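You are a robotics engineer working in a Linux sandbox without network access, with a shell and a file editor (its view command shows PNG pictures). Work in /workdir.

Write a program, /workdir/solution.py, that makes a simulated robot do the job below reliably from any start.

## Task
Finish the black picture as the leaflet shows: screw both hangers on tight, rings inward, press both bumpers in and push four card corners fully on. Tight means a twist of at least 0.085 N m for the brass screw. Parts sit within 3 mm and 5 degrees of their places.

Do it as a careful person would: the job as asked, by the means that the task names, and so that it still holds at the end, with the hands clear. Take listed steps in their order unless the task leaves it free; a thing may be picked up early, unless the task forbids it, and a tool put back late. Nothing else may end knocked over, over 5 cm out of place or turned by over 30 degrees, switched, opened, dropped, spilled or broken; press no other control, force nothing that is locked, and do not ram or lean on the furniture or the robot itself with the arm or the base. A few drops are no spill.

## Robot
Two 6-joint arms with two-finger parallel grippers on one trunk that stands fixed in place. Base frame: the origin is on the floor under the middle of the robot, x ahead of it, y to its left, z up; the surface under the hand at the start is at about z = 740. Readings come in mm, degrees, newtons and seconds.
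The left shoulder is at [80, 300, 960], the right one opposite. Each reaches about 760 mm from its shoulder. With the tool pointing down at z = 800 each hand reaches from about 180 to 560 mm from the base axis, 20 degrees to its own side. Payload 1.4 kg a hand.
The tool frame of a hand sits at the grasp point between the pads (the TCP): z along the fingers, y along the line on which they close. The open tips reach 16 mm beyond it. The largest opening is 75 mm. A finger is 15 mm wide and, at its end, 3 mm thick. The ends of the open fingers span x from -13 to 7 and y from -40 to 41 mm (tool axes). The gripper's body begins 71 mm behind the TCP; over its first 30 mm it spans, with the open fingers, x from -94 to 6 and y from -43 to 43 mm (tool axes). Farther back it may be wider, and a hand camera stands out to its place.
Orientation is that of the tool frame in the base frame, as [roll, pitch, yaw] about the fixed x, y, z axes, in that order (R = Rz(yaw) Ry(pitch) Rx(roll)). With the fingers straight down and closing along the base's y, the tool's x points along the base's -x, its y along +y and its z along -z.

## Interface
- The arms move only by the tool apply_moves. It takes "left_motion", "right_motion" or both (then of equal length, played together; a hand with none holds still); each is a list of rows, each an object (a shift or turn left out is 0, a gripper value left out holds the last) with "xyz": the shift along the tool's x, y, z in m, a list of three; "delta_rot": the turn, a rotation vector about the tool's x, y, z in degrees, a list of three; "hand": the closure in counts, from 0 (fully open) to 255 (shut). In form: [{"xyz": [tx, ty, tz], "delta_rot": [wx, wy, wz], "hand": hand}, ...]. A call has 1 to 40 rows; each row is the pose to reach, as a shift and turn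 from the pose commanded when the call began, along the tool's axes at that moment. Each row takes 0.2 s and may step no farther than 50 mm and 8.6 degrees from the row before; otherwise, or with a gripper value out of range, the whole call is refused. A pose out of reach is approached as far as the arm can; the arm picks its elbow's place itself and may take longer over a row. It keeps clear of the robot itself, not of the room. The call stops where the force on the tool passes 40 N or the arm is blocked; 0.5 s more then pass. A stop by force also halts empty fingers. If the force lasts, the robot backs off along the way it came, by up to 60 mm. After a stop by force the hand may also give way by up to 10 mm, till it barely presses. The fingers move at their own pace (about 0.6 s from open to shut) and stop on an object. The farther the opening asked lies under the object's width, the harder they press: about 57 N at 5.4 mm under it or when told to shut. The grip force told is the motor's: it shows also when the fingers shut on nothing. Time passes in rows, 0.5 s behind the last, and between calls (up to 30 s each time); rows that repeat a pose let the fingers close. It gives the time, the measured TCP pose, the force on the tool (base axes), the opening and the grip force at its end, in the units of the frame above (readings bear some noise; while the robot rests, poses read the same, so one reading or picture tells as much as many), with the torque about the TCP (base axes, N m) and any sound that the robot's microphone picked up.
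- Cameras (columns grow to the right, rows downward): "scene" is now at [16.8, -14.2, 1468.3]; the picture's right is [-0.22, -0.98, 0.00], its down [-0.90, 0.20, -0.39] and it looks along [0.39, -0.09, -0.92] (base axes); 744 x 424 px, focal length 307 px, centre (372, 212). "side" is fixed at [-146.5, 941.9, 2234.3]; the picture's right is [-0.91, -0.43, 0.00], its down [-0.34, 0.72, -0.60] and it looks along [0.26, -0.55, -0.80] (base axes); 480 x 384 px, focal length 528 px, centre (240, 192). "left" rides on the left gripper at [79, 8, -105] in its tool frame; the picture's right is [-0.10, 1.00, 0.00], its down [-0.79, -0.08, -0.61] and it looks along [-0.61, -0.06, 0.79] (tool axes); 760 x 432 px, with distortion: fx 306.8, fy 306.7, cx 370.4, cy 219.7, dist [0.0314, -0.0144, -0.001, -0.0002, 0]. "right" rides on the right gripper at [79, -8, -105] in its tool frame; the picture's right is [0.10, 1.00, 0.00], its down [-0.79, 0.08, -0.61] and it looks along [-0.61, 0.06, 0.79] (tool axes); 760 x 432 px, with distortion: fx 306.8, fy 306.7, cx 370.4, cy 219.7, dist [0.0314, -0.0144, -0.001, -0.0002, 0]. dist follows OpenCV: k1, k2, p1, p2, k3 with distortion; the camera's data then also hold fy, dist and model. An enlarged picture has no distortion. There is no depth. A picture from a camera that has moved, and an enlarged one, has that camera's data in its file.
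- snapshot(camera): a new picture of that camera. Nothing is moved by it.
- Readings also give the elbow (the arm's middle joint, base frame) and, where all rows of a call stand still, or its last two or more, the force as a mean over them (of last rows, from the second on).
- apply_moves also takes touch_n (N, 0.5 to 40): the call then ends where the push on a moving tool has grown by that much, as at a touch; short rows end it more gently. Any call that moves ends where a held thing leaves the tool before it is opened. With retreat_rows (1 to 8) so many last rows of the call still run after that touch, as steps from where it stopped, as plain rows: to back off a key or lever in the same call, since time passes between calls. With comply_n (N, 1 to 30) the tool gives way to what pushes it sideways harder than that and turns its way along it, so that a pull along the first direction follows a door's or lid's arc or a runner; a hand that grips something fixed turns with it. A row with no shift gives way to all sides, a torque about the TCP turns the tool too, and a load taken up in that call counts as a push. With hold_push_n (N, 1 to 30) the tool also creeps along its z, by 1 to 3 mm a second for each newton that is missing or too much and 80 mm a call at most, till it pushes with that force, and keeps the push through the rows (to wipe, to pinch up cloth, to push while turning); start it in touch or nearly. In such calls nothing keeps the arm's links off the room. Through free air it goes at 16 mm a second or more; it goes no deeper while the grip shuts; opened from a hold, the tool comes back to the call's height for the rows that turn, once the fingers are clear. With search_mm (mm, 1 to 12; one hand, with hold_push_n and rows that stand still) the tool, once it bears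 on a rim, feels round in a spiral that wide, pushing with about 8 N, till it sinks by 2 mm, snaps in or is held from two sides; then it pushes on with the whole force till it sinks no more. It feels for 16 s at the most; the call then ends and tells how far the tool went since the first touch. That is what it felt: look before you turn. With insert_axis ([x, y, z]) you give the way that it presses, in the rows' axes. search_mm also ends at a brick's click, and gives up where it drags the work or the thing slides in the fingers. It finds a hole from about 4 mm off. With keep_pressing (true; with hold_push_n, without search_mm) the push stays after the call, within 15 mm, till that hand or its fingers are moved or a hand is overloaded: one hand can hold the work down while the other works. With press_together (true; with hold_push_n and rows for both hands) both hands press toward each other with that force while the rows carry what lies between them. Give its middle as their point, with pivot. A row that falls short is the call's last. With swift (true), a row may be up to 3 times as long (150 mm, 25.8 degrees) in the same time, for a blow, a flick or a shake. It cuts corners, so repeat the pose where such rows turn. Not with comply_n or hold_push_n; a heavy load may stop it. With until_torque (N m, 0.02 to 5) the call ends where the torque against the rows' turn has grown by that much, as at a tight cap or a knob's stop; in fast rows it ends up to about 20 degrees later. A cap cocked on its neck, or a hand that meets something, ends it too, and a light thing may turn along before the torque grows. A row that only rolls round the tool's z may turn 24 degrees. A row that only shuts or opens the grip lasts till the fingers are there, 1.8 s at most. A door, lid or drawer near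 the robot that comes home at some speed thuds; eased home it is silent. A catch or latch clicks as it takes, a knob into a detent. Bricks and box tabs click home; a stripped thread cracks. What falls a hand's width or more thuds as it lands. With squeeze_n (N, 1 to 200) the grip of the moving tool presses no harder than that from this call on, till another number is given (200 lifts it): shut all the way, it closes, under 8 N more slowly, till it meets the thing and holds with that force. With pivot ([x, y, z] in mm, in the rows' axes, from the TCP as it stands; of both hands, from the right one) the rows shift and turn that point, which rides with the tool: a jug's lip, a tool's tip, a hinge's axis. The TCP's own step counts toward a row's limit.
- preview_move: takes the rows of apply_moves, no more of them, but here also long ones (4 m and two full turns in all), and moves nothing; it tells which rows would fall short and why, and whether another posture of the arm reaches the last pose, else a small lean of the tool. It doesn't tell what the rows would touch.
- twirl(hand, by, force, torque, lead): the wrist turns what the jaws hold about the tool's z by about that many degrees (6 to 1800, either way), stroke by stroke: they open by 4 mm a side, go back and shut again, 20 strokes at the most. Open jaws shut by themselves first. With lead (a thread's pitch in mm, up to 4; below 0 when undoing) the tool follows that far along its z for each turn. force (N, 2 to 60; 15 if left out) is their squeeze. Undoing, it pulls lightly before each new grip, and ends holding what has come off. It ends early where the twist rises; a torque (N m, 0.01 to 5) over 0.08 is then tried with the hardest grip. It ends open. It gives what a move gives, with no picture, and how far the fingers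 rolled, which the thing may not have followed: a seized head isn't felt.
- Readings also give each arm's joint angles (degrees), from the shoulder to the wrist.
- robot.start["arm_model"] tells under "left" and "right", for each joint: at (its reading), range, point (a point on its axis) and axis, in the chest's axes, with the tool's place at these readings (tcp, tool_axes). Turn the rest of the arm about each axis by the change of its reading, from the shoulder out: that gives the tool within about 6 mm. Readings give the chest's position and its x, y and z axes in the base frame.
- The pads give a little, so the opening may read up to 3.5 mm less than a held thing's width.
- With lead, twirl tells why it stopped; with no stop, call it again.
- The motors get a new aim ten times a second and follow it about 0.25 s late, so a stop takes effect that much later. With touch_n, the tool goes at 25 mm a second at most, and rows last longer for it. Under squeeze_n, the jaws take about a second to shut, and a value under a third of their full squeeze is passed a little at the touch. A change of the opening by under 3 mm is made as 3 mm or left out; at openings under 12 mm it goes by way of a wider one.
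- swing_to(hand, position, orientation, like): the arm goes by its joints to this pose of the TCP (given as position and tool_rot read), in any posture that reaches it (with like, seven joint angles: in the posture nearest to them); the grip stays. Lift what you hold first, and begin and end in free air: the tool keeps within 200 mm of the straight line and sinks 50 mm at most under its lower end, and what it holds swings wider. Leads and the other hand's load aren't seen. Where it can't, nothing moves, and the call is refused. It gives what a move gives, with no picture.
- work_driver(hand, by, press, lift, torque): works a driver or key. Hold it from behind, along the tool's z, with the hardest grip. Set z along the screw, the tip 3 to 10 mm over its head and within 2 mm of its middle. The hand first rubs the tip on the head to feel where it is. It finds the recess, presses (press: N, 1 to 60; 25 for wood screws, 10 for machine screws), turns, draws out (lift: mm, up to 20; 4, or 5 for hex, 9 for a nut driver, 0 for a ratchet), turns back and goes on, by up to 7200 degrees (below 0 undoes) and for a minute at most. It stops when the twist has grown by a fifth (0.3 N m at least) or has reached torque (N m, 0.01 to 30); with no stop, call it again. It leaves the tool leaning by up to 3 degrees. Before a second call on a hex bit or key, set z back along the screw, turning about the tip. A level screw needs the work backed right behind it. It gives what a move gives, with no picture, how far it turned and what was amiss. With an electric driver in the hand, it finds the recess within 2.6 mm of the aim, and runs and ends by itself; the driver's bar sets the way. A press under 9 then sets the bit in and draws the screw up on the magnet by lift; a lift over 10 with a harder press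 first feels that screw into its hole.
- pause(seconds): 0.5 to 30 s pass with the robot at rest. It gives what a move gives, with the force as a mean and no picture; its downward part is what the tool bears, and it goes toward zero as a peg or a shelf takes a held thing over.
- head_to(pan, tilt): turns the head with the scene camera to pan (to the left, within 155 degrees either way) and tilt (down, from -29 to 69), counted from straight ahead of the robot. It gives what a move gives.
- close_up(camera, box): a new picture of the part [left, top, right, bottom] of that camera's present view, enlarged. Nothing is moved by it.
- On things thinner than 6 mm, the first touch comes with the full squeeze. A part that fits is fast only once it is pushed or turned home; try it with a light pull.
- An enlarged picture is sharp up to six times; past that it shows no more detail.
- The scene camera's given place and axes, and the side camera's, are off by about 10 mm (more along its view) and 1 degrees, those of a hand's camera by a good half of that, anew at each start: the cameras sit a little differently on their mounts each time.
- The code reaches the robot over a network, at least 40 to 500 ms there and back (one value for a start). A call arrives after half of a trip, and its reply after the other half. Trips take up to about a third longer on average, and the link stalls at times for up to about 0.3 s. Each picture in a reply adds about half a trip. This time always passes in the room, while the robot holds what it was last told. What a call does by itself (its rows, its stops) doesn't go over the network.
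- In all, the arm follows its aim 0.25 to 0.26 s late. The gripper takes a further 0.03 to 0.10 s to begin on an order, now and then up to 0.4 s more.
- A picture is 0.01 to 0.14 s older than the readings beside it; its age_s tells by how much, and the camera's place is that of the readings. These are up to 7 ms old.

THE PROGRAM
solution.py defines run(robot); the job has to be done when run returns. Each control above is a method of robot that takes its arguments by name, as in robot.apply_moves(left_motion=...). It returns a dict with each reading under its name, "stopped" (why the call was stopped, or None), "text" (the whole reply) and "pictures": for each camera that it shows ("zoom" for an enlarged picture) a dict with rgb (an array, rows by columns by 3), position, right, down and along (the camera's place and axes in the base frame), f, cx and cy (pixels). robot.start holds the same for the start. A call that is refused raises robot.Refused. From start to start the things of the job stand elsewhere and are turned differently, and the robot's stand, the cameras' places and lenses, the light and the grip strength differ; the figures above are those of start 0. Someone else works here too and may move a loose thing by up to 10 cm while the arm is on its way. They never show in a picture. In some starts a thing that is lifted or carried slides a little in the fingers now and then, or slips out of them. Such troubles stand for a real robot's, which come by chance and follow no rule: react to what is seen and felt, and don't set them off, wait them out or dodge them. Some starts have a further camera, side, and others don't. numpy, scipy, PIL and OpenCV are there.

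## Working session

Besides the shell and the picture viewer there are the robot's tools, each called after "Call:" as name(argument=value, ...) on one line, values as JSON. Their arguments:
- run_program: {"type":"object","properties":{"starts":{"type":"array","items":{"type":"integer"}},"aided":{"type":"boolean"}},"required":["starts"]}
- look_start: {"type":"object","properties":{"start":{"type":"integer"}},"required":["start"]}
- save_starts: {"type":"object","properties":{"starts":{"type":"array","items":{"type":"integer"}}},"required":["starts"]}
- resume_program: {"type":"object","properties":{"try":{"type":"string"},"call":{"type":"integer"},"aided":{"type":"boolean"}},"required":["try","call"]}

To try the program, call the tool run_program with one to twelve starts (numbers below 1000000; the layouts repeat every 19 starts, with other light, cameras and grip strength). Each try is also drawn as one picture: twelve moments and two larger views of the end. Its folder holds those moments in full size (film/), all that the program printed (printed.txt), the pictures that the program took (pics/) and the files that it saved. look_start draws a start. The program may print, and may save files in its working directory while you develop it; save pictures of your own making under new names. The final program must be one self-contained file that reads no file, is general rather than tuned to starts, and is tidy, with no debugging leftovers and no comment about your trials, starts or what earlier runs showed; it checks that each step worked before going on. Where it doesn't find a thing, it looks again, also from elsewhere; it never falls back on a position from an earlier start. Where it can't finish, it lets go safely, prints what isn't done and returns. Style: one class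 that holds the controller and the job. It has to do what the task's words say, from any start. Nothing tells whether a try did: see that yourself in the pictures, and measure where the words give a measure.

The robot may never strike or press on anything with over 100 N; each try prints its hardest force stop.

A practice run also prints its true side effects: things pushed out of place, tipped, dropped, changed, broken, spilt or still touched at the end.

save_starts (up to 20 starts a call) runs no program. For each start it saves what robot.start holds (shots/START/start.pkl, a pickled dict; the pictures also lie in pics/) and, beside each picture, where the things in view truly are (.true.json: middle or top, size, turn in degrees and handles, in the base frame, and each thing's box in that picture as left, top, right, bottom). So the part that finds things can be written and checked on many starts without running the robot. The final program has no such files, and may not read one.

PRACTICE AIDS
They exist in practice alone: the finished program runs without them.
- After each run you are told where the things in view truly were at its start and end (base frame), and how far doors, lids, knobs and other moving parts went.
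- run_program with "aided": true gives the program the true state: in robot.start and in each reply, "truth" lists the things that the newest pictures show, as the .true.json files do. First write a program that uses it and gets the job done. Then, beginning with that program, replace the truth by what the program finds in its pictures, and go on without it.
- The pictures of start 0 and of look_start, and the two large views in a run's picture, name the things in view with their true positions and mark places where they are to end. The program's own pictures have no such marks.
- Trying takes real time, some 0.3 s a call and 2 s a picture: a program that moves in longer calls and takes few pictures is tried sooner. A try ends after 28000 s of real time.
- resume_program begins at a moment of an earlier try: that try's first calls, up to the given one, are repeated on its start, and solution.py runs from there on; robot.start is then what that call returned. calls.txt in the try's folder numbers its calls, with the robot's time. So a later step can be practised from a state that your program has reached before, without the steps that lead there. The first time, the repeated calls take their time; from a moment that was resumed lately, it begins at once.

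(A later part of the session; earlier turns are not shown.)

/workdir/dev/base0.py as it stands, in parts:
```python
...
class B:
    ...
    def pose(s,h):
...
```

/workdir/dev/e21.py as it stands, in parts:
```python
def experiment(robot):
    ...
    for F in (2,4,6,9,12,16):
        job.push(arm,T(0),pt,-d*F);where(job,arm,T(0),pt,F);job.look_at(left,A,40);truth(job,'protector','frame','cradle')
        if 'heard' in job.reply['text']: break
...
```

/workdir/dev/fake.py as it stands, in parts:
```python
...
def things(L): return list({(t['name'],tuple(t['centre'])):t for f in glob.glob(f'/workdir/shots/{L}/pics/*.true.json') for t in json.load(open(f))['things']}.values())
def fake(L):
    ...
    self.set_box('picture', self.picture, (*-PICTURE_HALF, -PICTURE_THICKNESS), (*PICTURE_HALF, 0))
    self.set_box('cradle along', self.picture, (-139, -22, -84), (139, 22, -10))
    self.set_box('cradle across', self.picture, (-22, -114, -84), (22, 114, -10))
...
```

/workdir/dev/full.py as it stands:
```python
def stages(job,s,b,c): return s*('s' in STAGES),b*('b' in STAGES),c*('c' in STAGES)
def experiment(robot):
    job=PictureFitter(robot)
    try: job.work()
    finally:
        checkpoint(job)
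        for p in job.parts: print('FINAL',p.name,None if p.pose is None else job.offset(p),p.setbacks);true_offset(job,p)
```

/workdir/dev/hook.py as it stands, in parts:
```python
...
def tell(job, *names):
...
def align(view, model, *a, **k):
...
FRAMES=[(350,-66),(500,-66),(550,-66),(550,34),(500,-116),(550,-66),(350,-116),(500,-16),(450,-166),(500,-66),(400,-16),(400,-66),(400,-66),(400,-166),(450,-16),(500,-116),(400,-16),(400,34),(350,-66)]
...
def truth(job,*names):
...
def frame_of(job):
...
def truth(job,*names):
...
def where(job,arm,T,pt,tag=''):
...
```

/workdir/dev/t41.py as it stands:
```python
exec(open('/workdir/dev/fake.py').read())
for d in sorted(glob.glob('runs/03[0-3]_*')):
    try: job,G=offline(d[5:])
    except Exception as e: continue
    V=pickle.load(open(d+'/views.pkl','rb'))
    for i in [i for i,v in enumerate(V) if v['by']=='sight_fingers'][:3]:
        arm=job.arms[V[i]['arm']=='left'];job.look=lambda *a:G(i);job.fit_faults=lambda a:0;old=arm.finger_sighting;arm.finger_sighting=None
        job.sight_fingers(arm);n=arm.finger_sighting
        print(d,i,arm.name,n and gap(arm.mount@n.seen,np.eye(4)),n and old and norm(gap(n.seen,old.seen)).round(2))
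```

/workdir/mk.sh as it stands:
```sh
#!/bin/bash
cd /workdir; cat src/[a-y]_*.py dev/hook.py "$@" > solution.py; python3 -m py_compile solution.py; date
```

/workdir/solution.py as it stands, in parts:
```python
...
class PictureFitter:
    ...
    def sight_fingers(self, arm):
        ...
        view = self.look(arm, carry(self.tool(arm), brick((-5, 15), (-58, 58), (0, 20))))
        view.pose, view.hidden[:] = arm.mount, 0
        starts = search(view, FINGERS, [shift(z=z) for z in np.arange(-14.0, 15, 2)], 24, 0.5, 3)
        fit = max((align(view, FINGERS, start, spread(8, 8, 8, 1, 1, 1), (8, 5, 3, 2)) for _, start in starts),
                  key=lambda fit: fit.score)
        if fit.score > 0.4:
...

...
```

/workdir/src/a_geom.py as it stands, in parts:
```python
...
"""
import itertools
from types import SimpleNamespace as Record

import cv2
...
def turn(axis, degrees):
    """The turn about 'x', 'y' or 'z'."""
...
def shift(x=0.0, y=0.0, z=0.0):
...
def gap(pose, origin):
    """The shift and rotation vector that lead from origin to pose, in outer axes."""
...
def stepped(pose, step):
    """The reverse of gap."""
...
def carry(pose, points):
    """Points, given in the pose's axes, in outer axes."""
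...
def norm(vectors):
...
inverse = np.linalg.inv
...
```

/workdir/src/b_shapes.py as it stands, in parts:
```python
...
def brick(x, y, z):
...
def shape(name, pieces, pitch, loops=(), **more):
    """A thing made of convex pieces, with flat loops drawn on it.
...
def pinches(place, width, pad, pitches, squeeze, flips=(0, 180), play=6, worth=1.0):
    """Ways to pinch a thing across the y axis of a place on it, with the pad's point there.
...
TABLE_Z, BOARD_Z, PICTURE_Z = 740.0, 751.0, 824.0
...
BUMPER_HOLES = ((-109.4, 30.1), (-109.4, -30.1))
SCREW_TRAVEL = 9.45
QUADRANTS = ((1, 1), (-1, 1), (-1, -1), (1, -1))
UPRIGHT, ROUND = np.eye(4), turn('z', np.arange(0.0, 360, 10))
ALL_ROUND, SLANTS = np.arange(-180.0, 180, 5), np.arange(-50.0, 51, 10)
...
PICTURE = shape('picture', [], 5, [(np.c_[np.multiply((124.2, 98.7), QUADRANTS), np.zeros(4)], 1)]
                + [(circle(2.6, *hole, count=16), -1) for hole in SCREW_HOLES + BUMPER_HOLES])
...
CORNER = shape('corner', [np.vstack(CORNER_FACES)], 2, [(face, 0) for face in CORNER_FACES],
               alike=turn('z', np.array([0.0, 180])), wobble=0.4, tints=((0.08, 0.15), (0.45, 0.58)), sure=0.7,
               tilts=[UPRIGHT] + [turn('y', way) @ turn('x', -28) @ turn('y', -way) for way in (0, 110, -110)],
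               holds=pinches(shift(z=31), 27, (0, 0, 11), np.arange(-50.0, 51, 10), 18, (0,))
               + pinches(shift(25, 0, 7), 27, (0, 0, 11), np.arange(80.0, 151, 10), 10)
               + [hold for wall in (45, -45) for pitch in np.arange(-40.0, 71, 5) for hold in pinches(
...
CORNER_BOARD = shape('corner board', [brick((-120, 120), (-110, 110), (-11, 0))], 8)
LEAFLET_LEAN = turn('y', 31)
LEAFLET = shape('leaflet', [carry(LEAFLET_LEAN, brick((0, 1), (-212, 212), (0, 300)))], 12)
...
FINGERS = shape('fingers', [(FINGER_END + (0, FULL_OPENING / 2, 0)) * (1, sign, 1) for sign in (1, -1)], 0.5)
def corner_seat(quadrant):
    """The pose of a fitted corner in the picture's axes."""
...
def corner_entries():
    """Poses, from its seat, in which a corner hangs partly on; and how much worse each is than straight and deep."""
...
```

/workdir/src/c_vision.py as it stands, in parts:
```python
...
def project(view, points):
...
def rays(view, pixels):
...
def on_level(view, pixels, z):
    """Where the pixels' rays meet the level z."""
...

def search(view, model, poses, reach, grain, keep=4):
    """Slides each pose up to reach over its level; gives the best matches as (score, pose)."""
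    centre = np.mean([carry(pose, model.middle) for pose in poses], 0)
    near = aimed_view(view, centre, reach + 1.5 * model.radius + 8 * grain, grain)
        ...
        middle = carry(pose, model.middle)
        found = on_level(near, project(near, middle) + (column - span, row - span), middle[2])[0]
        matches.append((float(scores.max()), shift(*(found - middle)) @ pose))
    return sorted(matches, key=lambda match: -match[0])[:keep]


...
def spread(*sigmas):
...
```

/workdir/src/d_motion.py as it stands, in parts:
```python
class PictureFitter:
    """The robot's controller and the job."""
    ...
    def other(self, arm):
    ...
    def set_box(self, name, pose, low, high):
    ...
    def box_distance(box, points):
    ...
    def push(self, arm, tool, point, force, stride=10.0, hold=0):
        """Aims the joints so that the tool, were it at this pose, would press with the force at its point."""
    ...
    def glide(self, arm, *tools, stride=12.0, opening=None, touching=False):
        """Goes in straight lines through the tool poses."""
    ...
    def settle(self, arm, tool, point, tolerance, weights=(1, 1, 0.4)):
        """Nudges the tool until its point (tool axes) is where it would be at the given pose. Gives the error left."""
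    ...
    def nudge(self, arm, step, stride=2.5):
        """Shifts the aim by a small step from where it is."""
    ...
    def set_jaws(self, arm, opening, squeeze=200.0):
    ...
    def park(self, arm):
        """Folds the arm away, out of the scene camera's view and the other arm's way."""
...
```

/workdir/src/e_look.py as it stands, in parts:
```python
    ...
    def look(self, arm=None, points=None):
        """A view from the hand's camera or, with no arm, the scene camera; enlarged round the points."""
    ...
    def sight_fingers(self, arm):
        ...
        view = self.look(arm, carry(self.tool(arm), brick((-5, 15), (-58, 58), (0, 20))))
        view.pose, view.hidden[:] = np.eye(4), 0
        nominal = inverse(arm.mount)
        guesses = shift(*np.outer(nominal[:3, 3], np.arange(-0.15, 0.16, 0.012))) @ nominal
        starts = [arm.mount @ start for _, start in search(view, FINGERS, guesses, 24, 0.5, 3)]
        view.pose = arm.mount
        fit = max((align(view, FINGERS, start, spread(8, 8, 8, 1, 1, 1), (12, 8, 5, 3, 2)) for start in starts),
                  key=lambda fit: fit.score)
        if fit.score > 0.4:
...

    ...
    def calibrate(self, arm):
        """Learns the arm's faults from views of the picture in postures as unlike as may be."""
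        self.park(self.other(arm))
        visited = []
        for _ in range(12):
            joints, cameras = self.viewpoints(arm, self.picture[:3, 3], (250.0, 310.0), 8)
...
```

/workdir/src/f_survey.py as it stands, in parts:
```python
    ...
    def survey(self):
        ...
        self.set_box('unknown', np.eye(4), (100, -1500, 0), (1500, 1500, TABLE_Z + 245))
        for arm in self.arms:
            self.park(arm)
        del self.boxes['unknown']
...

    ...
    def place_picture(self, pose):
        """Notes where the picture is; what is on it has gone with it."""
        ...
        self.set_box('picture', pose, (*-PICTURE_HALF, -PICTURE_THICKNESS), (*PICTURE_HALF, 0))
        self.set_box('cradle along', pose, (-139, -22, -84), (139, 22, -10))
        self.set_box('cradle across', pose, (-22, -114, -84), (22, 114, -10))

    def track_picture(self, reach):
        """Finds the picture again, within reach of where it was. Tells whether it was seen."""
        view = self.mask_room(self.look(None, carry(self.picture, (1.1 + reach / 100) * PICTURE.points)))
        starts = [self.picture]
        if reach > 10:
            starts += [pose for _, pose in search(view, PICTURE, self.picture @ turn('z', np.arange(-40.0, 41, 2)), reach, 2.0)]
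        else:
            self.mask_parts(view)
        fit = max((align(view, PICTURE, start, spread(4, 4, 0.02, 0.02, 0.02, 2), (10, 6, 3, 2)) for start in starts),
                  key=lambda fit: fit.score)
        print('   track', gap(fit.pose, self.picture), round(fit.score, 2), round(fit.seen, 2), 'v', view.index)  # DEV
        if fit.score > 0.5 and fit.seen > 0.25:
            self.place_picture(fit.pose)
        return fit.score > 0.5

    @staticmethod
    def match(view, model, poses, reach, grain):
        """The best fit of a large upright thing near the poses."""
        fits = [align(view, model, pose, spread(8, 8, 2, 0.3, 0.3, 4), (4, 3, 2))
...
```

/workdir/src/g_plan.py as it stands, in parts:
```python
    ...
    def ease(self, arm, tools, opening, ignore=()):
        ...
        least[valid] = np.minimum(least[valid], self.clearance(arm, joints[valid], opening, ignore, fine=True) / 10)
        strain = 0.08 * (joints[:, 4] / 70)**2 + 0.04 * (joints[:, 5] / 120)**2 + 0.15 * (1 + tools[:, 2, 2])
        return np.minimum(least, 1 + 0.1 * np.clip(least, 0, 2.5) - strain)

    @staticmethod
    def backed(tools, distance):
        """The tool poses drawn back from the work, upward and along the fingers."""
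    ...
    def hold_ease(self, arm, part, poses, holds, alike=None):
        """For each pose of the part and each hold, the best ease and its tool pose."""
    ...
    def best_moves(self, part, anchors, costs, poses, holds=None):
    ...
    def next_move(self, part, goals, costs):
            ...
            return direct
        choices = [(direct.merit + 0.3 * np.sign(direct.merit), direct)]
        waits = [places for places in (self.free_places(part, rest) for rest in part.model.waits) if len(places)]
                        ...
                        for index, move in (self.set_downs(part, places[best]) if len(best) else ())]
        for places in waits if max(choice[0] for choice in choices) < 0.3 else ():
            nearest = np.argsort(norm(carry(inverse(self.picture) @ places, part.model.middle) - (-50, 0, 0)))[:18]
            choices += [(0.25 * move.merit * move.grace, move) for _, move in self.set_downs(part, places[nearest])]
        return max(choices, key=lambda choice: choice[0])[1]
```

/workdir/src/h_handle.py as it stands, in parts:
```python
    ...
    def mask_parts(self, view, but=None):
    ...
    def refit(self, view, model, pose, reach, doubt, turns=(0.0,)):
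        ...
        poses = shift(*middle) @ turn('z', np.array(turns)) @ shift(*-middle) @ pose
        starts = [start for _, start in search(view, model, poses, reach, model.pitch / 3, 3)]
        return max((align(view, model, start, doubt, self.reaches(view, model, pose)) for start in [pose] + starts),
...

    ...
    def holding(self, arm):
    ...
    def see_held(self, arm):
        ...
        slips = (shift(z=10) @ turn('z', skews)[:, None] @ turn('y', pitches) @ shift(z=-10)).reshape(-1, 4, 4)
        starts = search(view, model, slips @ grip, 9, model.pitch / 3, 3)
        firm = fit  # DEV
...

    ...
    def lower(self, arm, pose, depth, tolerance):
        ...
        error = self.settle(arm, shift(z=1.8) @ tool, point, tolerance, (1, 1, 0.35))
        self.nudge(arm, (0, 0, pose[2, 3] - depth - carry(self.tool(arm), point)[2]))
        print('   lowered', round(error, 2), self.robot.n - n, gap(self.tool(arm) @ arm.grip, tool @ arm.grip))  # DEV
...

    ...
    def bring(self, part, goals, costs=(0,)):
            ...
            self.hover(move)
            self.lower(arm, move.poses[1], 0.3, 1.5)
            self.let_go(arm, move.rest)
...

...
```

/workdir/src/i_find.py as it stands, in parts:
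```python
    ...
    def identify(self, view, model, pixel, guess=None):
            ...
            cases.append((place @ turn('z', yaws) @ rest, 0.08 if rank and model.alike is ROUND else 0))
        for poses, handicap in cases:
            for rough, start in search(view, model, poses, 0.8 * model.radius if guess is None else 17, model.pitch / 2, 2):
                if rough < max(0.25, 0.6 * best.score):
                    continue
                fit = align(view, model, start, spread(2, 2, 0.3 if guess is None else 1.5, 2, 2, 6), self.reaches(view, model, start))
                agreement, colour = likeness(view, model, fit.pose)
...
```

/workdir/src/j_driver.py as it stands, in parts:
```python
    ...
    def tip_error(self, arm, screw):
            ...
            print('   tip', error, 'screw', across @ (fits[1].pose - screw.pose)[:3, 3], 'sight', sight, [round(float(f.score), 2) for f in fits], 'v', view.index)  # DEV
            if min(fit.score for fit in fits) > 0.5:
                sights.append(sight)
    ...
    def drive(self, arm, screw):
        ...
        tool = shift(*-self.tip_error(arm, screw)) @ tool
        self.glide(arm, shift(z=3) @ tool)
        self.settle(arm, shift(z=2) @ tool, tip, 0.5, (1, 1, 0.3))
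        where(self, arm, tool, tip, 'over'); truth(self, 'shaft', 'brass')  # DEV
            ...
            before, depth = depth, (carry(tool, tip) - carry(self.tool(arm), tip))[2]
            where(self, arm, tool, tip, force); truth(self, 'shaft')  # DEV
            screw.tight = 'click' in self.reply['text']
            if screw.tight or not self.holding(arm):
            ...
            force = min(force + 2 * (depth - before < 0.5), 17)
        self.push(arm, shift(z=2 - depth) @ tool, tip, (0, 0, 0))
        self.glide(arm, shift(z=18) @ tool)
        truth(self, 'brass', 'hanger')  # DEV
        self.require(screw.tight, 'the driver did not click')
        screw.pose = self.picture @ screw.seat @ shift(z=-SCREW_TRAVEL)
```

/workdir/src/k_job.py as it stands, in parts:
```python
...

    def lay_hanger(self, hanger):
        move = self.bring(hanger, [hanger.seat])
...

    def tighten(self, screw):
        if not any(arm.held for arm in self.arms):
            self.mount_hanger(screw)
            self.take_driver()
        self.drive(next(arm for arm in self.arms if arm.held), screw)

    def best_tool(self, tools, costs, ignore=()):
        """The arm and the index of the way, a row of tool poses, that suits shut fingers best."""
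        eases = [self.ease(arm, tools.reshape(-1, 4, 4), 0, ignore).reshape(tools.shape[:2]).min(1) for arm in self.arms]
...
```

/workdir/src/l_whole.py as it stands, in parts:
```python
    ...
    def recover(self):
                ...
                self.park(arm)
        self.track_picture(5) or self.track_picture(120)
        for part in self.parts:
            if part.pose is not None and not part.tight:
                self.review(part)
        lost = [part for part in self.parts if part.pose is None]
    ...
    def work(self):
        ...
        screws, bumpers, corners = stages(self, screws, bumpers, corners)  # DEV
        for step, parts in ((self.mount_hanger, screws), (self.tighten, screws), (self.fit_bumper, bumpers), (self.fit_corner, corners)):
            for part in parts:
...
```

View /tmp/m.png

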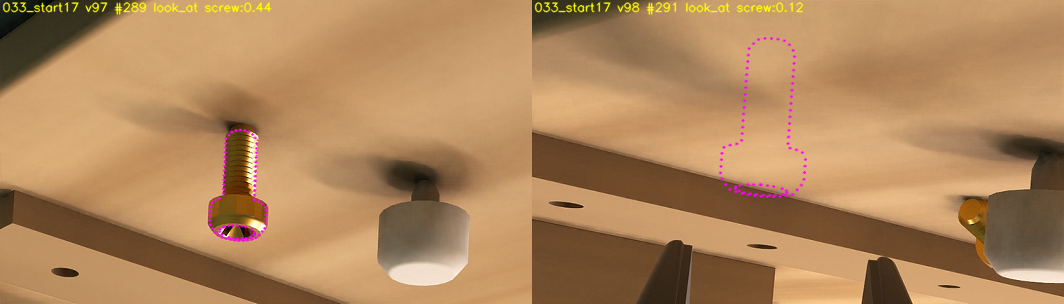

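```bash
cd /workdir; cat > /tmp/e.py <<'E'
exec(open('/workdir/sub.py').read())
sub('c','''def search(view, model, poses, reach, grain, keep=4):
    """Slides each pose up to reach over its level; gives the best matches as (score, pose)."""
''','''def search(view, model, poses, reach, grain, keep=4, level=1e3):
    """Slides each pose up to reach across the view; gives the best matches as (score, pose).

    A change of height counts level times as much as one of place.
    """
''')
sub('c','''        found = on_level(near, project(near, middle) + (column - span, row - span), middle[2])[0]
        matches.append((float(scores.max()), shift(*(found - middle)) @ pose))
''','''        ray, sight = rays(near, project(near, middle) + (column - span, row - span))[0], middle - view.pose[:3, 3]
        weighted = ray * (1, 1, level**2)
        matches.append((float(scores.max()), shift(*ray * (weighted @ sight) / (weighted @ ray) - sight) @ pose))
''')
sub('e','''        view.pose, view.hidden[:] = np.eye(4), 0
        nominal = inverse(arm.mount)
        guesses = shift(*np.outer(nominal[:3, 3], np.arange(-0.15, 0.16, 0.012))) @ nominal
        starts = [arm.mount @ start for _, start in search(view, FINGERS, guesses, 24, 0.5, 3)]
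        view.pose = arm.mount
        fit = max((align(view, FINGERS, start, spread(8, 8, 8, 1, 1, 1), (12, 8, 5, 3, 2)) for start in starts),
''','''        view.pose, view.hidden[:] = arm.mount, 0
        starts = search(view, FINGERS, shift(*np.outer(arm.mount[:3, 3], np.arange(-0.18, 0.19, 0.012))), 24, 0.5, 3, 1)
        fit = max((align(view, FINGERS, start, spread(8, 8, 8, 1, 1, 1), (12, 8, 5, 3, 2)) for _, start in starts),
''')
sub('h',"search(view, model, poses, reach, model.pitch / 3, 3)]","search(view, model, poses, reach, model.pitch / 3, 3, (doubt[0, 0] / doubt[2, 2])**0.5)]")
sub('h',"slips @ grip, 9, model.pitch / 3, 3)","slips @ grip, 9, model.pitch / 3, 3, 1)")
sub('i','''        for poses, handicap in cases:
            for rough, start in search(view, model, poses, 0.8 * model.radius if guess is None else 17, model.pitch / 2, 2):
''','''        reach, level = (0.8 * model.radius, 7) if guess is None else (17, 1.5)
        for poses, handicap in cases:
            for rough, start in search(view, model, poses, reach, model.pitch / 2, 2, level):
''')
sub('i',"spread(2, 2, 0.3 if guess is None else 1.5, 2, 2, 6)","spread(2, 2, 2 / level, 2, 2, 6)")
sub('g',"+ 0.15 * (1 + tools[:, 2, 2])\n","+ 0.15 * (1 + tools[:, 2, 2])\n        strain += 0.15 * (1 + tools[:, 2, :3] @ arm.mount[:3, 2])**2\n")
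sub('g','''        for places in waits if max(choice[0] for choice in choices) < 0.3 else ():
''','''        if part.pose[2, 3] > PICTURE_Z - 10:
            waits = [places for places in waits if places[0, 2, :3] @ part.pose[2, :3] < 0.9 or max(choices, key=merit)[0] <= 0]
        for places in waits if max(choices, key=merit)[0] < 0.3 else ():
''')
sub('g',"        choices = [(direct.merit + 0.3 * np.sign(direct.merit), direct)]","        choices, merit = [(direct.merit + 0.3 * np.sign(direct.merit), direct)], operator.itemgetter(0)")
sub('g',"return max(choices, key=lambda choice: choice[0])[1]","return max(choices, key=merit)[1]")
sub('a',"import itertools\n","import itertools\nimport operator\n")
sub('h',"self.lower(arm, move.poses[1], 0.3, 1.5)","self.lower(arm, move.poses[1], 1.5, 1.5)")
sub('h',"        self.nudge(arm, (0, 0, pose[2, 3] - depth","        self.require(error < 3, 'something is in the way')\n        self.nudge(arm, (0, 0, pose[2, 3] - depth")
put('k','tighten','''
    def tighten(self, screw):
        if not any(arm.held for arm in self.arms):
            self.mount_hanger(screw)
            self.take_driver()
        self.require(self.sits(screw, 11, 20), 'the screw is not in its hole')
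        self.drive(next(arm for arm in self.arms if arm.held), screw)
''')
E
python3 /tmp/e.py; cat dev/t38.py; cat > dev/t42.py <<'E'
exec(open('/workdir/dev/fake.py').read())
entries,costs=corner_entries()
for L in (2,3,5,1,4,7,15,8,14):
    job=fake(L);part=[p for p in job.parts if p.model is CORNER][0];out=[]
    P=job.picture
    for pull in (0,20,42):
        job.place_picture(P@shift(-pull));row=[]
        for q in ((1,1),(1,-1)):
            best=0
            for arm in job.arms:
                e,_=job.hold_ease(arm,part,job.picture@corner_seat(q)@entries,CORNER.holds);best=max(best,(np.minimum(e,1.3)*(1-costs[:,None])).max())
            row.append(round(float(best),2))
        out.append(row)
    print(L,FRAMES[L],out)
E
time python3 dev/t42.py; python3 dev/t41.py | tail -4
```

```text
exec(open('/workdir/dev/fake.py').read())
EN,EC=corner_entries()
class Done(Exception): pass
def stop(self,arm,tools,opening=None): raise Done
for L in map(int,sys.argv[1:]):
    job=fake(L);old=job.parts;job.parts=[];job.list_parts();job.robot.clock=0;s=f'{L} {FRAMES[L]}';t=time.time()
    for p in job.parts:
        q=[q for q in old if q.model is p.model]
        if q: p.pose=q[0].pose;old=[o for o in old if o is not q[0]]
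    for p in job.parts:
        if p.pose is None: continue
        G=job.picture@p.seat;c=p.model is CORNER;s+=f' | {p.model.name[0]}'
        for k in range(4):
            try: mv=job.choose_move(p,*((G@EN,EC) if c else ([shift(z=2*(p.model is BUMPER))@G],[0])))
            except RuntimeError: s+=' STUCK';break
            s+=f' {mv.arm.name[0]}{mv.merit:.1f}w{mv.hold.width:.0f}'
            if mv.rest is None: break
            p.pose=mv.rest;p.relays+=1
        else: s+=' LOOP'
        if c or p.model is BUMPER:
            p.pose=mv.poses[1];job.approach=stop.__get__(job);import io;so=sys.stdout;sys.stdout=o=io.StringIO()
            try: (job.push_corner if c else job.fit_bumper)(p)
            except Done: s+=' P'+','.join(x.replace('.0','')[:4] for x in o.getvalue().split('#')[0].split()[3+c:])
            except RuntimeError: s+=' NOPUSH'
            finally: sys.stdout=so
        p.pose=G
    print(s,f'({time.time()-t:.0f}s)')
2 (550, -66) [[0.0, 0.29], [0.43, 0.43], [0.51, 0.79]]
3 (550, 34) [[0.14, 0.16], [0.43, 0.27], [0.72, 0.45]]
5 (550, -66) [[0.0, 0.37], [0.43, 0.43], [0.51, 0.79]]
1 (500, -66) [[0.62, 0.79], [0.75, 0.86], [0.87, 1.04]]
4 (500, -116) [[0.46, 0.86], [0.65, 0.96], [0.83, 1.02]]
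7 (500, -16) [[0.63, 0.65], [0.72, 0.79], [1.03, 1.03]]
15 (500, -116) [[0.46, 0.86], [0.65, 0.96], [0.83, 1.02]]
8 (450, -166) [[0.86, 1.04], [0.97, 1.09], [1.03, 1.13]]
14 (450, -16) [[1.03, 1.06], [1.02, 1.06], [1.04, 1.06]]
runs/033_start17 16 right [-6.29 -1.89  9.91 -0.07  0.33 -0.16] 0.01
runs/033_start4 9 left [-1.17 -4.13  4.07  0.41  0.71 -0.55] 0.01
runs/033_start4 16 right [  6.38  -1.81 -12.87  -0.04   1.17   0.11] None
runs/033_start4 19 right [  6.36  -1.89 -12.86  -0.07   1.13  -0.05] 0.19
real	0m5.763s
user	0m5.357s
sys	0m0.343s
```

```bash
cd /workdir; cat > /tmp/e.py <<'E'
exec(open('/workdir/sub.py').read())
sub('b',"LEAFLET_LEAN =","""CRADLE = shape('cradle', [brick((-139, 139), (-22, 22), (-84, -10))], 4, alike=UPRIGHT[None],
               holds=pinches(shift(-135.5, 0, -22), 44, (0, 0, 10), SLANTS, 200))
LEAFLET_LEAN =""")
sub('b',"SCREW_TRAVEL = 9.45\n","SCREW_TRAVEL, CRADLE_TRAVEL = 9.45, 43.0\n")
sub('f',"self.set_box('cradle along', pose, (-139, -22, -84), (139, 22, -10))","self.set_box('cradle', pose, CRADLE.points.min(0), CRADLE.points.max(0))")
sub('dev/fake.py',"'cradle along'","'cradle'")
put('f','track_picture','''
    def track_picture(self, reach):
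        """Finds the picture again, within reach of where it was. Tells whether it is seen to lie level."""
        view = self.mask_room(self.look(None, carry(self.picture, (1.1 + reach / 100) * PICTURE.points)))
        starts = [self.picture]
        if reach > 10:
            starts += [pose for _, pose in search(view, PICTURE, self.picture @ turn('z', np.arange(-40.0, 41, 2)), reach, 2.0)]
        else:
            self.mask_parts(view)
        fit = max((align(view, PICTURE, start, spread(4, 4, 0.02, 0.02, 0.02, 2), (10, 6, 3, 2)) for start in starts),
                  key=lambda fit: fit.score)
        tilt = norm(gap(align(view, PICTURE, fit.pose, spread(2, 2, 3, 2, 2, 1), (12, 8, 5, 3, 2)).pose, fit.pose)[3:5])
        print('   track', gap(fit.pose, self.picture), round(fit.score, 2) * (tilt < 0.5), round(fit.seen, 2), 'tilt', round(tilt, 2), 'v', view.index)  # DEV
        level = fit.score > 0.5 and tilt < 1
        if level and fit.seen > 0.25:
            self.place_picture(fit.pose)
        return level
''')
sub('j',"if min(fit.score for fit in fits) > 0.5:","if min(fit.score for fit in fits) > 0.38:")
sub('j','''        self.push(arm, shift(z=2 - depth) @ tool, tip, (0, 0, 0))
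        self.glide(arm, shift(z=18) @ tool)
        truth(self, 'brass', 'hanger')  # DEV
        self.require(screw.tight, 'the driver did not click')
        screw.pose = self.picture @ screw.seat @ shift(z=-SCREW_TRAVEL)
''','''        if screw.tight:
            screw.pose = self.picture @ screw.seat @ shift(z=-SCREW_TRAVEL)
        self.require(self.holding(arm), 'the driver has left the hand')
        self.withdraw(arm, shift(z=0.4 * force - depth) @ tool)
        truth(self, 'brass', 'hanger')  # DEV
        self.require(screw.tight, 'the driver did not click')

    def withdraw(self, arm, tool):
        """Takes the twist off the bit and lifts it out of the screw, seeing to it that the picture stays down."""
        tip = arm.grip[:3, 3]
        for untwist in (2, 5, 0, 8, -3, 12):
            slack = stepped(tool @ shift(*tip), (0, 0, 0, 0, 0, untwist)) @ shift(*-tip)
            self.push(arm, slack, tip, (0, 0, -0.5), hold=2)
            where(self, arm, tool, tip, f'untwist {untwist}'); truth(self, 'shaft', 'brass')  # DEV
            for height in (12, 19, 26):
                self.push(arm, shift(z=height) @ slack, tip, (0, 0, 0), 4)
                where(self, arm, tool, tip, f'up {height}'); truth(self, 'shaft')  # DEV
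                if not self.track_picture(5):
                    break
            else:
                return
        self.require(False, 'the bit sticks in the screw')
''')
sub('j',"        self.glide(arm, shift(z=3) @ tool)\n","        self.park(self.other(arm))\n        self.glide(arm, shift(z=3) @ tool)\n")
sub('j',"            where(self, arm, tool, tip, force); truth(self, 'shaft')  # DEV\n","            if _ < 2 or 'click' in self.reply['text'] or _ % 6 == 5: where(self, arm, tool, tip, force); truth(self, 'shaft', *['brass'] * ('click' in self.reply['text']))  # DEV\n")
sub('k','''    def lay_hanger(self''','''    def draw_picture(self, cradle):
        """Slides the cradle a little nearer by its post where the picture's upper corners are hard to reach."""
        entries, costs = corner_entries()
        reach = min(max((self.hold_ease(arm, part, self.picture @ part.seat @ entries, CORNER.holds)[0].max(1) * (1 - costs)).max()
                        for arm in self.arms) for part in self.parts if part.model is CORNER)
        distance, way = CRADLE_TRAVEL - norm((self.picture - cradle.pose)[:3, 3]), -self.picture[:3, 0]
        if reach > 0.55 or distance < 12:
            return
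        move = self.best_moves(cradle, [self.picture], [0], [self.picture @ shift(-distance)])[0]
        self.require(move.merit > 0, 'the cradle is out of reach')
        arm, pad, force, gone = move.arm, np.array([0, 0, 10.0]), 2, 0.0
        print('draw', arm.name, move.hold.pitch, round(move.merit, 2), round(reach, 2), '#', self.robot.n, self.robot.clock); tell(self, 'cradle', 'black')  # DEV
        self.approach(arm, [self.backed(move.tools[0], 30)], move.hold.opening)
        tool = self.see_picture(arm) @ inverse(move.hold.grip)
        self.glide(arm, self.backed(tool, 25), tool)
        self.settle(arm, tool, pad, 0.8)
        self.set_jaws(arm, 0)
        gripped = abs(arm.opening - move.hold.width) < 4
        while gripped and gone < distance - 1 and force < 16:
            self.push(arm, shift(*way * min(gone + 5, distance)) @ tool, pad, way * force, 5)
            before, gone = gone, (carry(self.tool(arm), pad) - carry(tool, pad)) @ way
            force += 0.8 * (gone - before < 1.5)
            where(self, arm, tool, pad, round(force, 1))  # DEV
        tool = shift(*way * (gone - 0.3 * force)) @ tool
        self.push(arm, tool, pad, (0, 0, 0))
        self.set_jaws(arm, move.hold.opening + 10)
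        self.glide(arm, shift(*way * 4) @ self.backed(tool, 30))
        self.park(arm)
        self.place_picture(shift(*way * gone) @ self.picture)
        self.require(self.track_picture(20) and gone > distance / 2, 'the cradle did not slide')
        tell(self, 'cradle', 'black')  # DEV

    def lay_hanger(self''')
sub('l','''        for arm in self.arms:
            if arm.held and not self.holding(arm):''','''        hands = np.array([self.tool(arm)[:3, 3] for arm in self.arms])
        for arm in self.arms:
            if arm.held and not self.holding(arm):''')
sub('l','''        self.track_picture(5) or self.track_picture(120)
        for part in self.parts:
            if part.pose is not None and not part.tight:
''','''        if not (self.track_picture(5) or self.track_picture(120)): raise KeyError('picture lost')  # DEV
        for part in self.parts:
            if part.pose is not None and not part.tight and norm(hands - part.pose[:3, 3]).min() < 110:
''')
sub('l',"        for step, parts in ((self","        self.attempt(self.draw_picture, Record(name='cradle', model=CRADLE, pose=self.picture, setbacks=0), 2)\n        for step, parts in ((self")
sub('lg',"if w[0] in('spot','board'): continue","if w[0] in('spot','board') or w[0]=='lowered' and float(w[1])<1.6 and int(w[2])<8: continue")
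E
python3 /tmp/e.py; cat > /tmp/st.py <<'E'
PictureFitter.attempt.__defaults__=(2,)
def stages(job,s,b,c):
    k=(round(frame_of(job)[0,3],-1),round(frame_of(job)[1,3],-1));print('layout',k)
    return (s,[],[]) if k in ((500,-120),(450,-170)) else ([],b,c)
E
./mk.sh dev/full.py /tmp/st.py; python3 - <<'E'
exec(open('/workdir/dev/fake.py').read())
for L in (2,3,4):
    job=fake(L);job.parts=[];job.list_parts();c=Record(name='cradle', model=CRADLE, pose=job.picture, setbacks=0)
    m=job.best_moves(c,[job.picture],[0],[job.picture@shift(-43)])[0];print(m.merit,m.arm.name,m.hold.pitch,m.tools[0][:3].round(2).tolist())
E
```

```text
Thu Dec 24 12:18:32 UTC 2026
0.9560329692510572 right -50.0 [[-0.64, 0.0, 0.77, 406.84], [0.0, 1.0, 0.0, -66.0], [-0.77, 0.0, -0.64, 808.43]]
0.9529530587989814 left -50.0 [[-0.64, 0.0, 0.77, 406.84], [0.0, 1.0, 0.0, 34.0], [-0.77, 0.0, -0.64, 808.43]]Traceback (most recent call last):
  File "<stdin>", line 4, in <module>
AttributeError: 'types.SimpleNamespace' object has no attribute 'arm'
```

```bash
cd /workdir; cat > /tmp/e.py <<'E'
exec(open('/workdir/sub.py').read())
sub('b',"holds=pinches(shift(-135.5, 0, -22), 44, (0, 0, 10), SLANTS, 200))","""holds=pinches(shift(-134, 0, -19), 44, (0, 0, 10), SLANTS, 200)
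               + pinches(shift(-135, 0, -16), 44, (-5, 0, 10), SLANTS, 200, worth=0.9))""")
E
python3 /tmp/e.py; ./mk.sh dev/full.py /tmp/st.py; python3 - <<'E'
exec(open('/workdir/dev/fake.py').read())
for L in (2,3,4):
    job=fake(L);job.parts=[];job.list_parts();c=Record(name='cradle', model=CRADLE, pose=job.picture, setbacks=0)
    for a in job.arms: print(a.name,[(h.pitch,e.round(2).tolist()) for h,e in zip(CRADLE.holds,job.hold_ease(a,c,np.array([job.picture,job.picture@shift(-43)]),CRADLE.holds)[0].T) if e[0]>0])
E
```

```text
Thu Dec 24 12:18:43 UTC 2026
right [(np.float64(-50.0), [0.47, 0.97]), (np.float64(-50.0), [0.93, 0.84]), (np.float64(-40.0), [0.94, 0.95]), (np.float64(-30.0), [0.59, 1.05])]
left [(np.float64(-50.0), [0.47, 0.96]), (np.float64(-50.0), [0.92, 0.83]), (np.float64(-40.0), [0.93, 0.94]), (np.float64(-30.0), [0.59, 1.04])]
right [(np.float64(-50.0), [0.47, 0.96]), (np.float64(-50.0), [0.93, 0.83]), (np.float64(-40.0), [0.93, 0.94]), (np.float64(-30.0), [0.59, 1.04])]
left [(np.float64(-50.0), [0.47, 0.97]), (np.float64(-50.0), [0.93, 0.83]), (np.float64(-40.0), [0.94, 0.95]), (np.float64(-30.0), [0.59, 1.04])]
right [(np.float64(-50.0), [0.47, -1.62]), (np.float64(-50.0), [0.69, -1.42]), (np.float64(-40.0), [0.89, -2.12]), (np.float64(-30.0), [0.59, -1.37])]
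left [(np.float64(-50.0), [0.47, -1.62]), (np.float64(-50.0), [0.69, -1.42]), (np.float64(-40.0), [0.88, -2.12]), (np.float64(-30.0), [0.59, -1.37])]
```

```bash
cd /workdir; python3 - <<'E'
exec(open('/workdir/dev/fake.py').read())
job=fake(4)
for n,b in job.boxes.items(): print(n,inverse(b[0])[:3,3],round(float(job.box_distance(b,np.array([322,-116,805.]))),1),end='; ')
print([(t['name'],t['centre']) for t in things(4) if 'driver' in t['name']])
E
```

```text
table [750.   0. 710.] 65.0; picture [ 500. -116.  813.] 53.0; cradle [ 500. -116.  777.] 39.0; cradle across [ 500. -116.  777.] 156.0; parts board [ 495.  -430.   745.5] 215.4; corner board [480.  199.  745.5] 213.7; rack [ 489.  -437.5  754.5] 283.8; fence [ 600. -861. 1124.] 590.0; leaflet [ 843.32 -116.    857.58] 419.3; block [ 580. -460.  786.] 367.0; driver [ 580. -460.  898.] 395.4; [('electric cross screwdriver', [580.0, -460.0, 910.0])]
```

```bash
cd /workdir; cat > /tmp/e.py <<'E'
exec(open('/workdir/sub.py').read())
sub('k','''        if reach > 0.55 or distance < 12:
            return
        move = self.best_moves(cradle, [self.picture], [0], [self.picture @ shift(-distance)])[0]
''','''        if reach > 0.4 or distance < 12:
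            return
        distances = np.arange(distance, 10, -7)
        distance, move = max(zip(distances, self.best_moves(cradle, [self.picture], [0], self.picture @ shift(-distances))),
                             key=lambda choice: choice[0] * min(choice[1].merit, 0.4))
''')
E
python3 /tmp/e.py; ./mk.sh dev/full.py /tmp/st.py
```

```text
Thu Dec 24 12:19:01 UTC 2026
```

Call:
run_program(starts=[4,8,2,12], aided=true)

```text
start 4: the program ran to its end; ended at 1127 s after 557 calls; force stops 1, the hardest at 40 N; side effects: none; picture: runs/034_start4/film.png
truly, at the start (base frame, mm): corner protector middle [422.0, 248.0, 754.0], turned -179.0 degrees; corner protector middle [423.0, 148.0, 754.0], turned -179.0 degrees; corner protector middle [539.0, 150.0, 754.0], turned -179.0 degrees; corner protector middle [538.0, 250.0, 754.0], turned -179.0 degrees; strap hanger middle [439.0, -393.0, 762.0], turned -105.0 degrees; strap hanger middle [380.0, -404.0, 762.0], turned 88.0 degrees; brass screw middle [550.0, -339.0, 759.0], turned 167.0 degrees; wall bumper middle [355.0, -473.0, 748.0], turned 150.0 degrees; brass screw middle [524.0, -490.0, 759.0], turned 22.0 degrees; wall bumper middle [410.0, -551.0, 748.0], turned 135.0 degrees; black picture frame middle [500.0, -116.0, 813.0], turned -90.0 degrees; picture cradle middle [500.0, -116.0, 777.0], turned -90.0 degrees; corner board middle [480.0, 199.0, 745.0], turned -89.0 degrees; electric cross screwdriver middle [580.0, -460.0, 910.0], turned -90.0 degrees; hanger board middle [495.0, -431.0, 748.0], turned -90.0 degrees; tool block middle [580.0, -461.0, 786.0], turned -90.0 degrees
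truly, at the end (base frame, mm): corner protector middle [422.0, 248.0, 754.0], turned -179.0 degrees; corner protector middle [423.0, 148.0, 754.0], turned -179.0 degrees; corner protector middle [539.0, 150.0, 754.0], turned -179.0 degrees; corner protector middle [538.0, 250.0, 754.0], turned -179.0 degrees; strap hanger middle [525.0, -40.0, 835.0], turned -62.0 degrees; strap hanger middle [522.0, -192.0, 835.0], turned 80.0 degrees; brass screw middle [521.0, -31.0, 828.0], turned -107.0 degrees; wall bumper middle [355.0, -473.0, 748.0], turned 150.0 degrees; brass screw middle [520.0, -201.0, 831.0], turned 51.0 degrees; wall bumper middle [410.0, -551.0, 748.0], turned 135.0 degrees; black picture frame middle [485.0, -116.0, 813.0], turned -90.0 degrees; electric cross screwdriver middle [577.0, -458.0, 910.0], turned -88.0 degrees; way bar (green end pushed in: it drives in; red: o middle [572.0, -459.0, 859.0], slid to 5.0 (shut -5.0, open 5.0); hanger board middle [495.0, -431.0, 748.0], turned -90.0 degrees; picture cradle middle [485.0, -116.0, 777.0], turned -91.0 degrees; electric cross screwdriver shaft middle [577.0, -460.0, 806.0], turned to -97471.2 degrees (shut 0.0, open 360.0)
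truly, parts that move: way bar (green end pushed in: it drives in; red: o slides from -5 (shut) to 5 (open) mm: 5 at the start, 5 to 5 on the way, 5 at the end; electric cross screwdriver shaft turns from 0 (shut) to 360 (open) degrees: -0 at the start, -97471.2 to 0.2 on the way, -97471.2 at the end

start 8: the program ran to its end; ended at 454 s after 314 calls; force stops 0; side effects: none; picture: runs/034_start8/film.png
truly, at the start (base frame, mm): corner protector middle [373.0, 185.0, 754.0], turned -175.0 degrees; corner protector middle [381.0, 86.0, 754.0], turned -175.0 degrees; corner protector middle [497.0, 95.0, 754.0], turned -175.0 degrees; corner protector middle [489.0, 195.0, 754.0], turned -175.0 degrees; strap hanger middle [407.0, -506.0, 762.0], turned -89.0 degrees; strap hanger middle [323.0, -533.0, 762.0], turned 88.0 degrees; brass screw middle [541.0, -400.0, 759.0], turned 52.0 degrees; wall bumper middle [469.0, -516.0, 759.0], turned -103.0 degrees; brass screw middle [302.0, -425.0, 748.0], turned 78.0 degrees; wall bumper middle [569.0, -406.0, 759.0], turned -101.0 degrees; electric cross screwdriver middle [530.0, -510.0, 910.0], turned -90.0 degrees; hanger board middle [445.0, -481.0, 748.0], turned -90.0 degrees; black picture frame middle [450.0, -166.0, 813.0], turned -90.0 degrees; corner board middle [435.0, 140.0, 745.0], turned -85.0 degrees; tool block middle [530.0, -511.0, 786.0], turned -90.0 degrees; picture cradle middle [450.0, -166.0, 777.0], turned -90.0 degrees
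truly, at the end (base frame, mm): corner protector middle [373.0, 185.0, 754.0], turned -175.0 degrees; corner protector middle [381.0, 86.0, 754.0], turned -175.0 degrees; corner protector middle [497.0, 95.0, 754.0], turned -175.0 degrees; corner protector middle [489.0, 195.0, 754.0], turned -175.0 degrees; strap hanger middle [319.0, -257.0, 785.0], turned -113.0 degrees; strap hanger middle [309.0, -407.0, 784.0], turned 90.0 degrees; brass screw middle [323.0, -248.0, 782.0], turned 129.0 degrees; wall bumper middle [469.0, -516.0, 759.0], turned -103.0 degrees; brass screw middle [310.0, -417.0, 780.0], turned -15.0 degrees; wall bumper middle [569.0, -406.0, 759.0], turned -101.0 degrees; black picture frame middle [285.0, -330.0, 758.0], turned -94.0 degrees; electric cross screwdriver middle [529.0, -510.0, 910.0], turned -90.0 degrees; hanger board middle [445.0, -481.0, 748.0], turned -90.0 degrees; way bar (green end pushed in: it drives in; red: o middle [524.0, -510.0, 859.0], slid to 5.0 (shut -5.0, open 5.0)
truly, parts that move: way bar (green end pushed in: it drives in; red: o slides from -5 (shut) to 5 (open) mm: 5 at the start, 5 to 5 on the way, 5 at the end; electric cross screwdriver shaft turns from 0 (shut) to 360 (open) degrees: -0 at the start, -0.1 to 0.2 on the way, 0.1 at the end
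EXC

start 2: the program ran to its end; ended at 821 s after 441 calls; force stops 0; side effects: none; picture: runs/034_start2/film.png
truly, at the start (base frame, mm): corner protector middle [499.0, 293.0, 754.0], turned -179.0 degrees; corner protector middle [500.0, 193.0, 754.0], turned -179.0 degrees; corner protector middle [616.0, 194.0, 754.0], turned -179.0 degrees; corner protector middle [615.0, 294.0, 754.0], turned -179.0 degrees; strap hanger middle [380.0, -379.0, 751.0], turned 19.0 degrees; strap hanger middle [447.0, -436.0, 762.0], turned -5.0 degrees; brass screw middle [570.0, -290.0, 759.0], turned -49.0 degrees; wall bumper middle [555.0, -379.0, 759.0], turned 170.0 degrees; brass screw middle [436.0, -372.0, 759.0], turned -175.0 degrees; wall bumper middle [465.0, -298.0, 759.0], turned 70.0 degrees; electric cross screwdriver middle [615.0, -417.0, 910.0], turned -91.0 degrees; black picture frame middle [550.0, -66.0, 813.0], turned -90.0 degrees; corner board middle [557.0, 243.0, 745.0], turned -89.0 degrees; hanger board middle [531.0, -387.0, 748.0], turned -91.0 degrees; way bar (green end pushed in: it drives in; red: o middle [610.0, -417.0, 859.0], slid to 5.0 (shut -5.0, open 5.0); picture cradle middle [550.0, -66.0, 777.0], turned -90.0 degrees
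truly, at the end (base frame, mm): corner protector middle [425.0, -13.0, 837.0], turned 175.0 degrees; corner protector middle [409.0, -141.0, 813.0], turned 89.0 degrees; corner protector middle [408.0, 21.0, 813.0], turned -22.0 degrees; corner protector middle [613.0, 7.0, 813.0], turned 179.0 degrees; strap hanger middle [380.0, -379.0, 751.0], turned 19.0 degrees; strap hanger middle [447.0, -436.0, 762.0], turned -5.0 degrees; brass screw middle [570.0, -290.0, 759.0], turned -49.0 degrees; wall bumper middle [555.0, -379.0, 759.0], turned 170.0 degrees; brass screw middle [436.0, -372.0, 759.0], turned -175.0 degrees; wall bumper middle [400.0, -96.0, 826.0], turned 159.0 degrees
truly, parts that move: way bar (green end pushed in: it drives in; red: o slides from -5 (shut) to 5 (open) mm: 5 at the start, 5 to 5 on the way, 5 at the end; electric cross screwdriver shaft turns from 0 (shut) to 360 (open) degrees: -0 at the start, -0 to -0 on the way, -0 at the end

start 12: the program ran to its end; ended at 744 s after 535 calls; force stops 0; side effects: none; picture: runs/034_start12/film.png
truly, at the start (base frame, mm): corner protector middle [343.0, 294.0, 754.0], turned 174.0 degrees; corner protector middle [333.0, 194.0, 754.0], turned 174.0 degrees; corner protector middle [448.0, 182.0, 754.0], turned 174.0 degrees; corner protector middle [458.0, 282.0, 754.0], turned 174.0 degrees; strap hanger middle [238.0, -404.0, 751.0], turned 81.0 degrees; strap hanger middle [309.0, -445.0, 762.0], turned 104.0 degrees; brass screw middle [347.0, -461.0, 759.0], turned -130.0 degrees; wall bumper middle [353.0, -419.0, 759.0], turned -36.0 degrees; brass screw middle [439.0, -331.0, 759.0], turned 93.0 degrees; wall bumper middle [413.0, -517.0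, 748.0], turned -47.0 degrees; electric cross screwdriver middle [480.0, -410.0, 910.0], turned -90.0 degrees; way bar (green end pushed in: it drives in; red: o middle [475.0, -410.0, 859.0], slid to 5.0 (shut -5.0, open 5.0); hanger board middle [395.0, -381.0, 748.0], turned -90.0 degrees; corner board middle [396.0, 238.0, 745.0], turned -96.0 degrees; tool block middle [480.0, -411.0, 786.0], turned -90.0 degrees; black picture frame middle [400.0, -66.0, 813.0], turned -90.0 degrees
truly, at the end (base frame, mm): corner protector middle [501.0, 10.0, 813.0], turned -180.0 degrees; corner protector middle [501.0, -142.0, 813.0], turned -180.0 degrees; corner protector middle [299.0, 9.0, 813.0], turned -90.0 degrees; corner protector middle [359.0, -140.0, 837.0], turned 56.0 degrees; strap hanger middle [238.0, -404.0, 751.0], turned 81.0 degrees; strap hanger middle [309.0, -445.0, 762.0], turned 104.0 degrees; brass screw middle [347.0, -461.0, 759.0], turned -130.0 degrees; wall bumper middle [290.0, -97.0, 826.0], turned 94.0 degrees; brass screw middle [439.0, -331.0, 759.0], turned 93.0 degrees; wall bumper middle [358.0, -68.0, 831.0], turned -12.0 degrees; electric cross screwdriver middle [480.0, -410.0, 910.0], turned -90.0 degrees; way bar (green end pushed in: it drives in; red: o middle [475.0, -410.0, 859.0], slid to 5.0 (shut -5.0, open 5.0); hanger board middle [395.0, -381.0, 748.0], turned -90.0 degrees; electric cross screwdriver shaft middle [480.0, -411.0, 806.0], turned to -0.0 degrees (shut 0.0, open 360.0); tool block middle [480.0, -411.0, 786.0], turned -90.0 degrees; corner board middle [396.0, 238.0, 745.0], turned -96.0 degrees
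truly, parts that move: way bar (green end pushed in: it drives in; red: o slides from -5 (shut) to 5 (open) mm: 5 at the start, 5 to 5 on the way, 5 at the end; electric cross screwdriver shaft turns from 0 (shut) to 360 (open) degrees: -0 at the start, -0 to -0 on the way, -0 at the end
```

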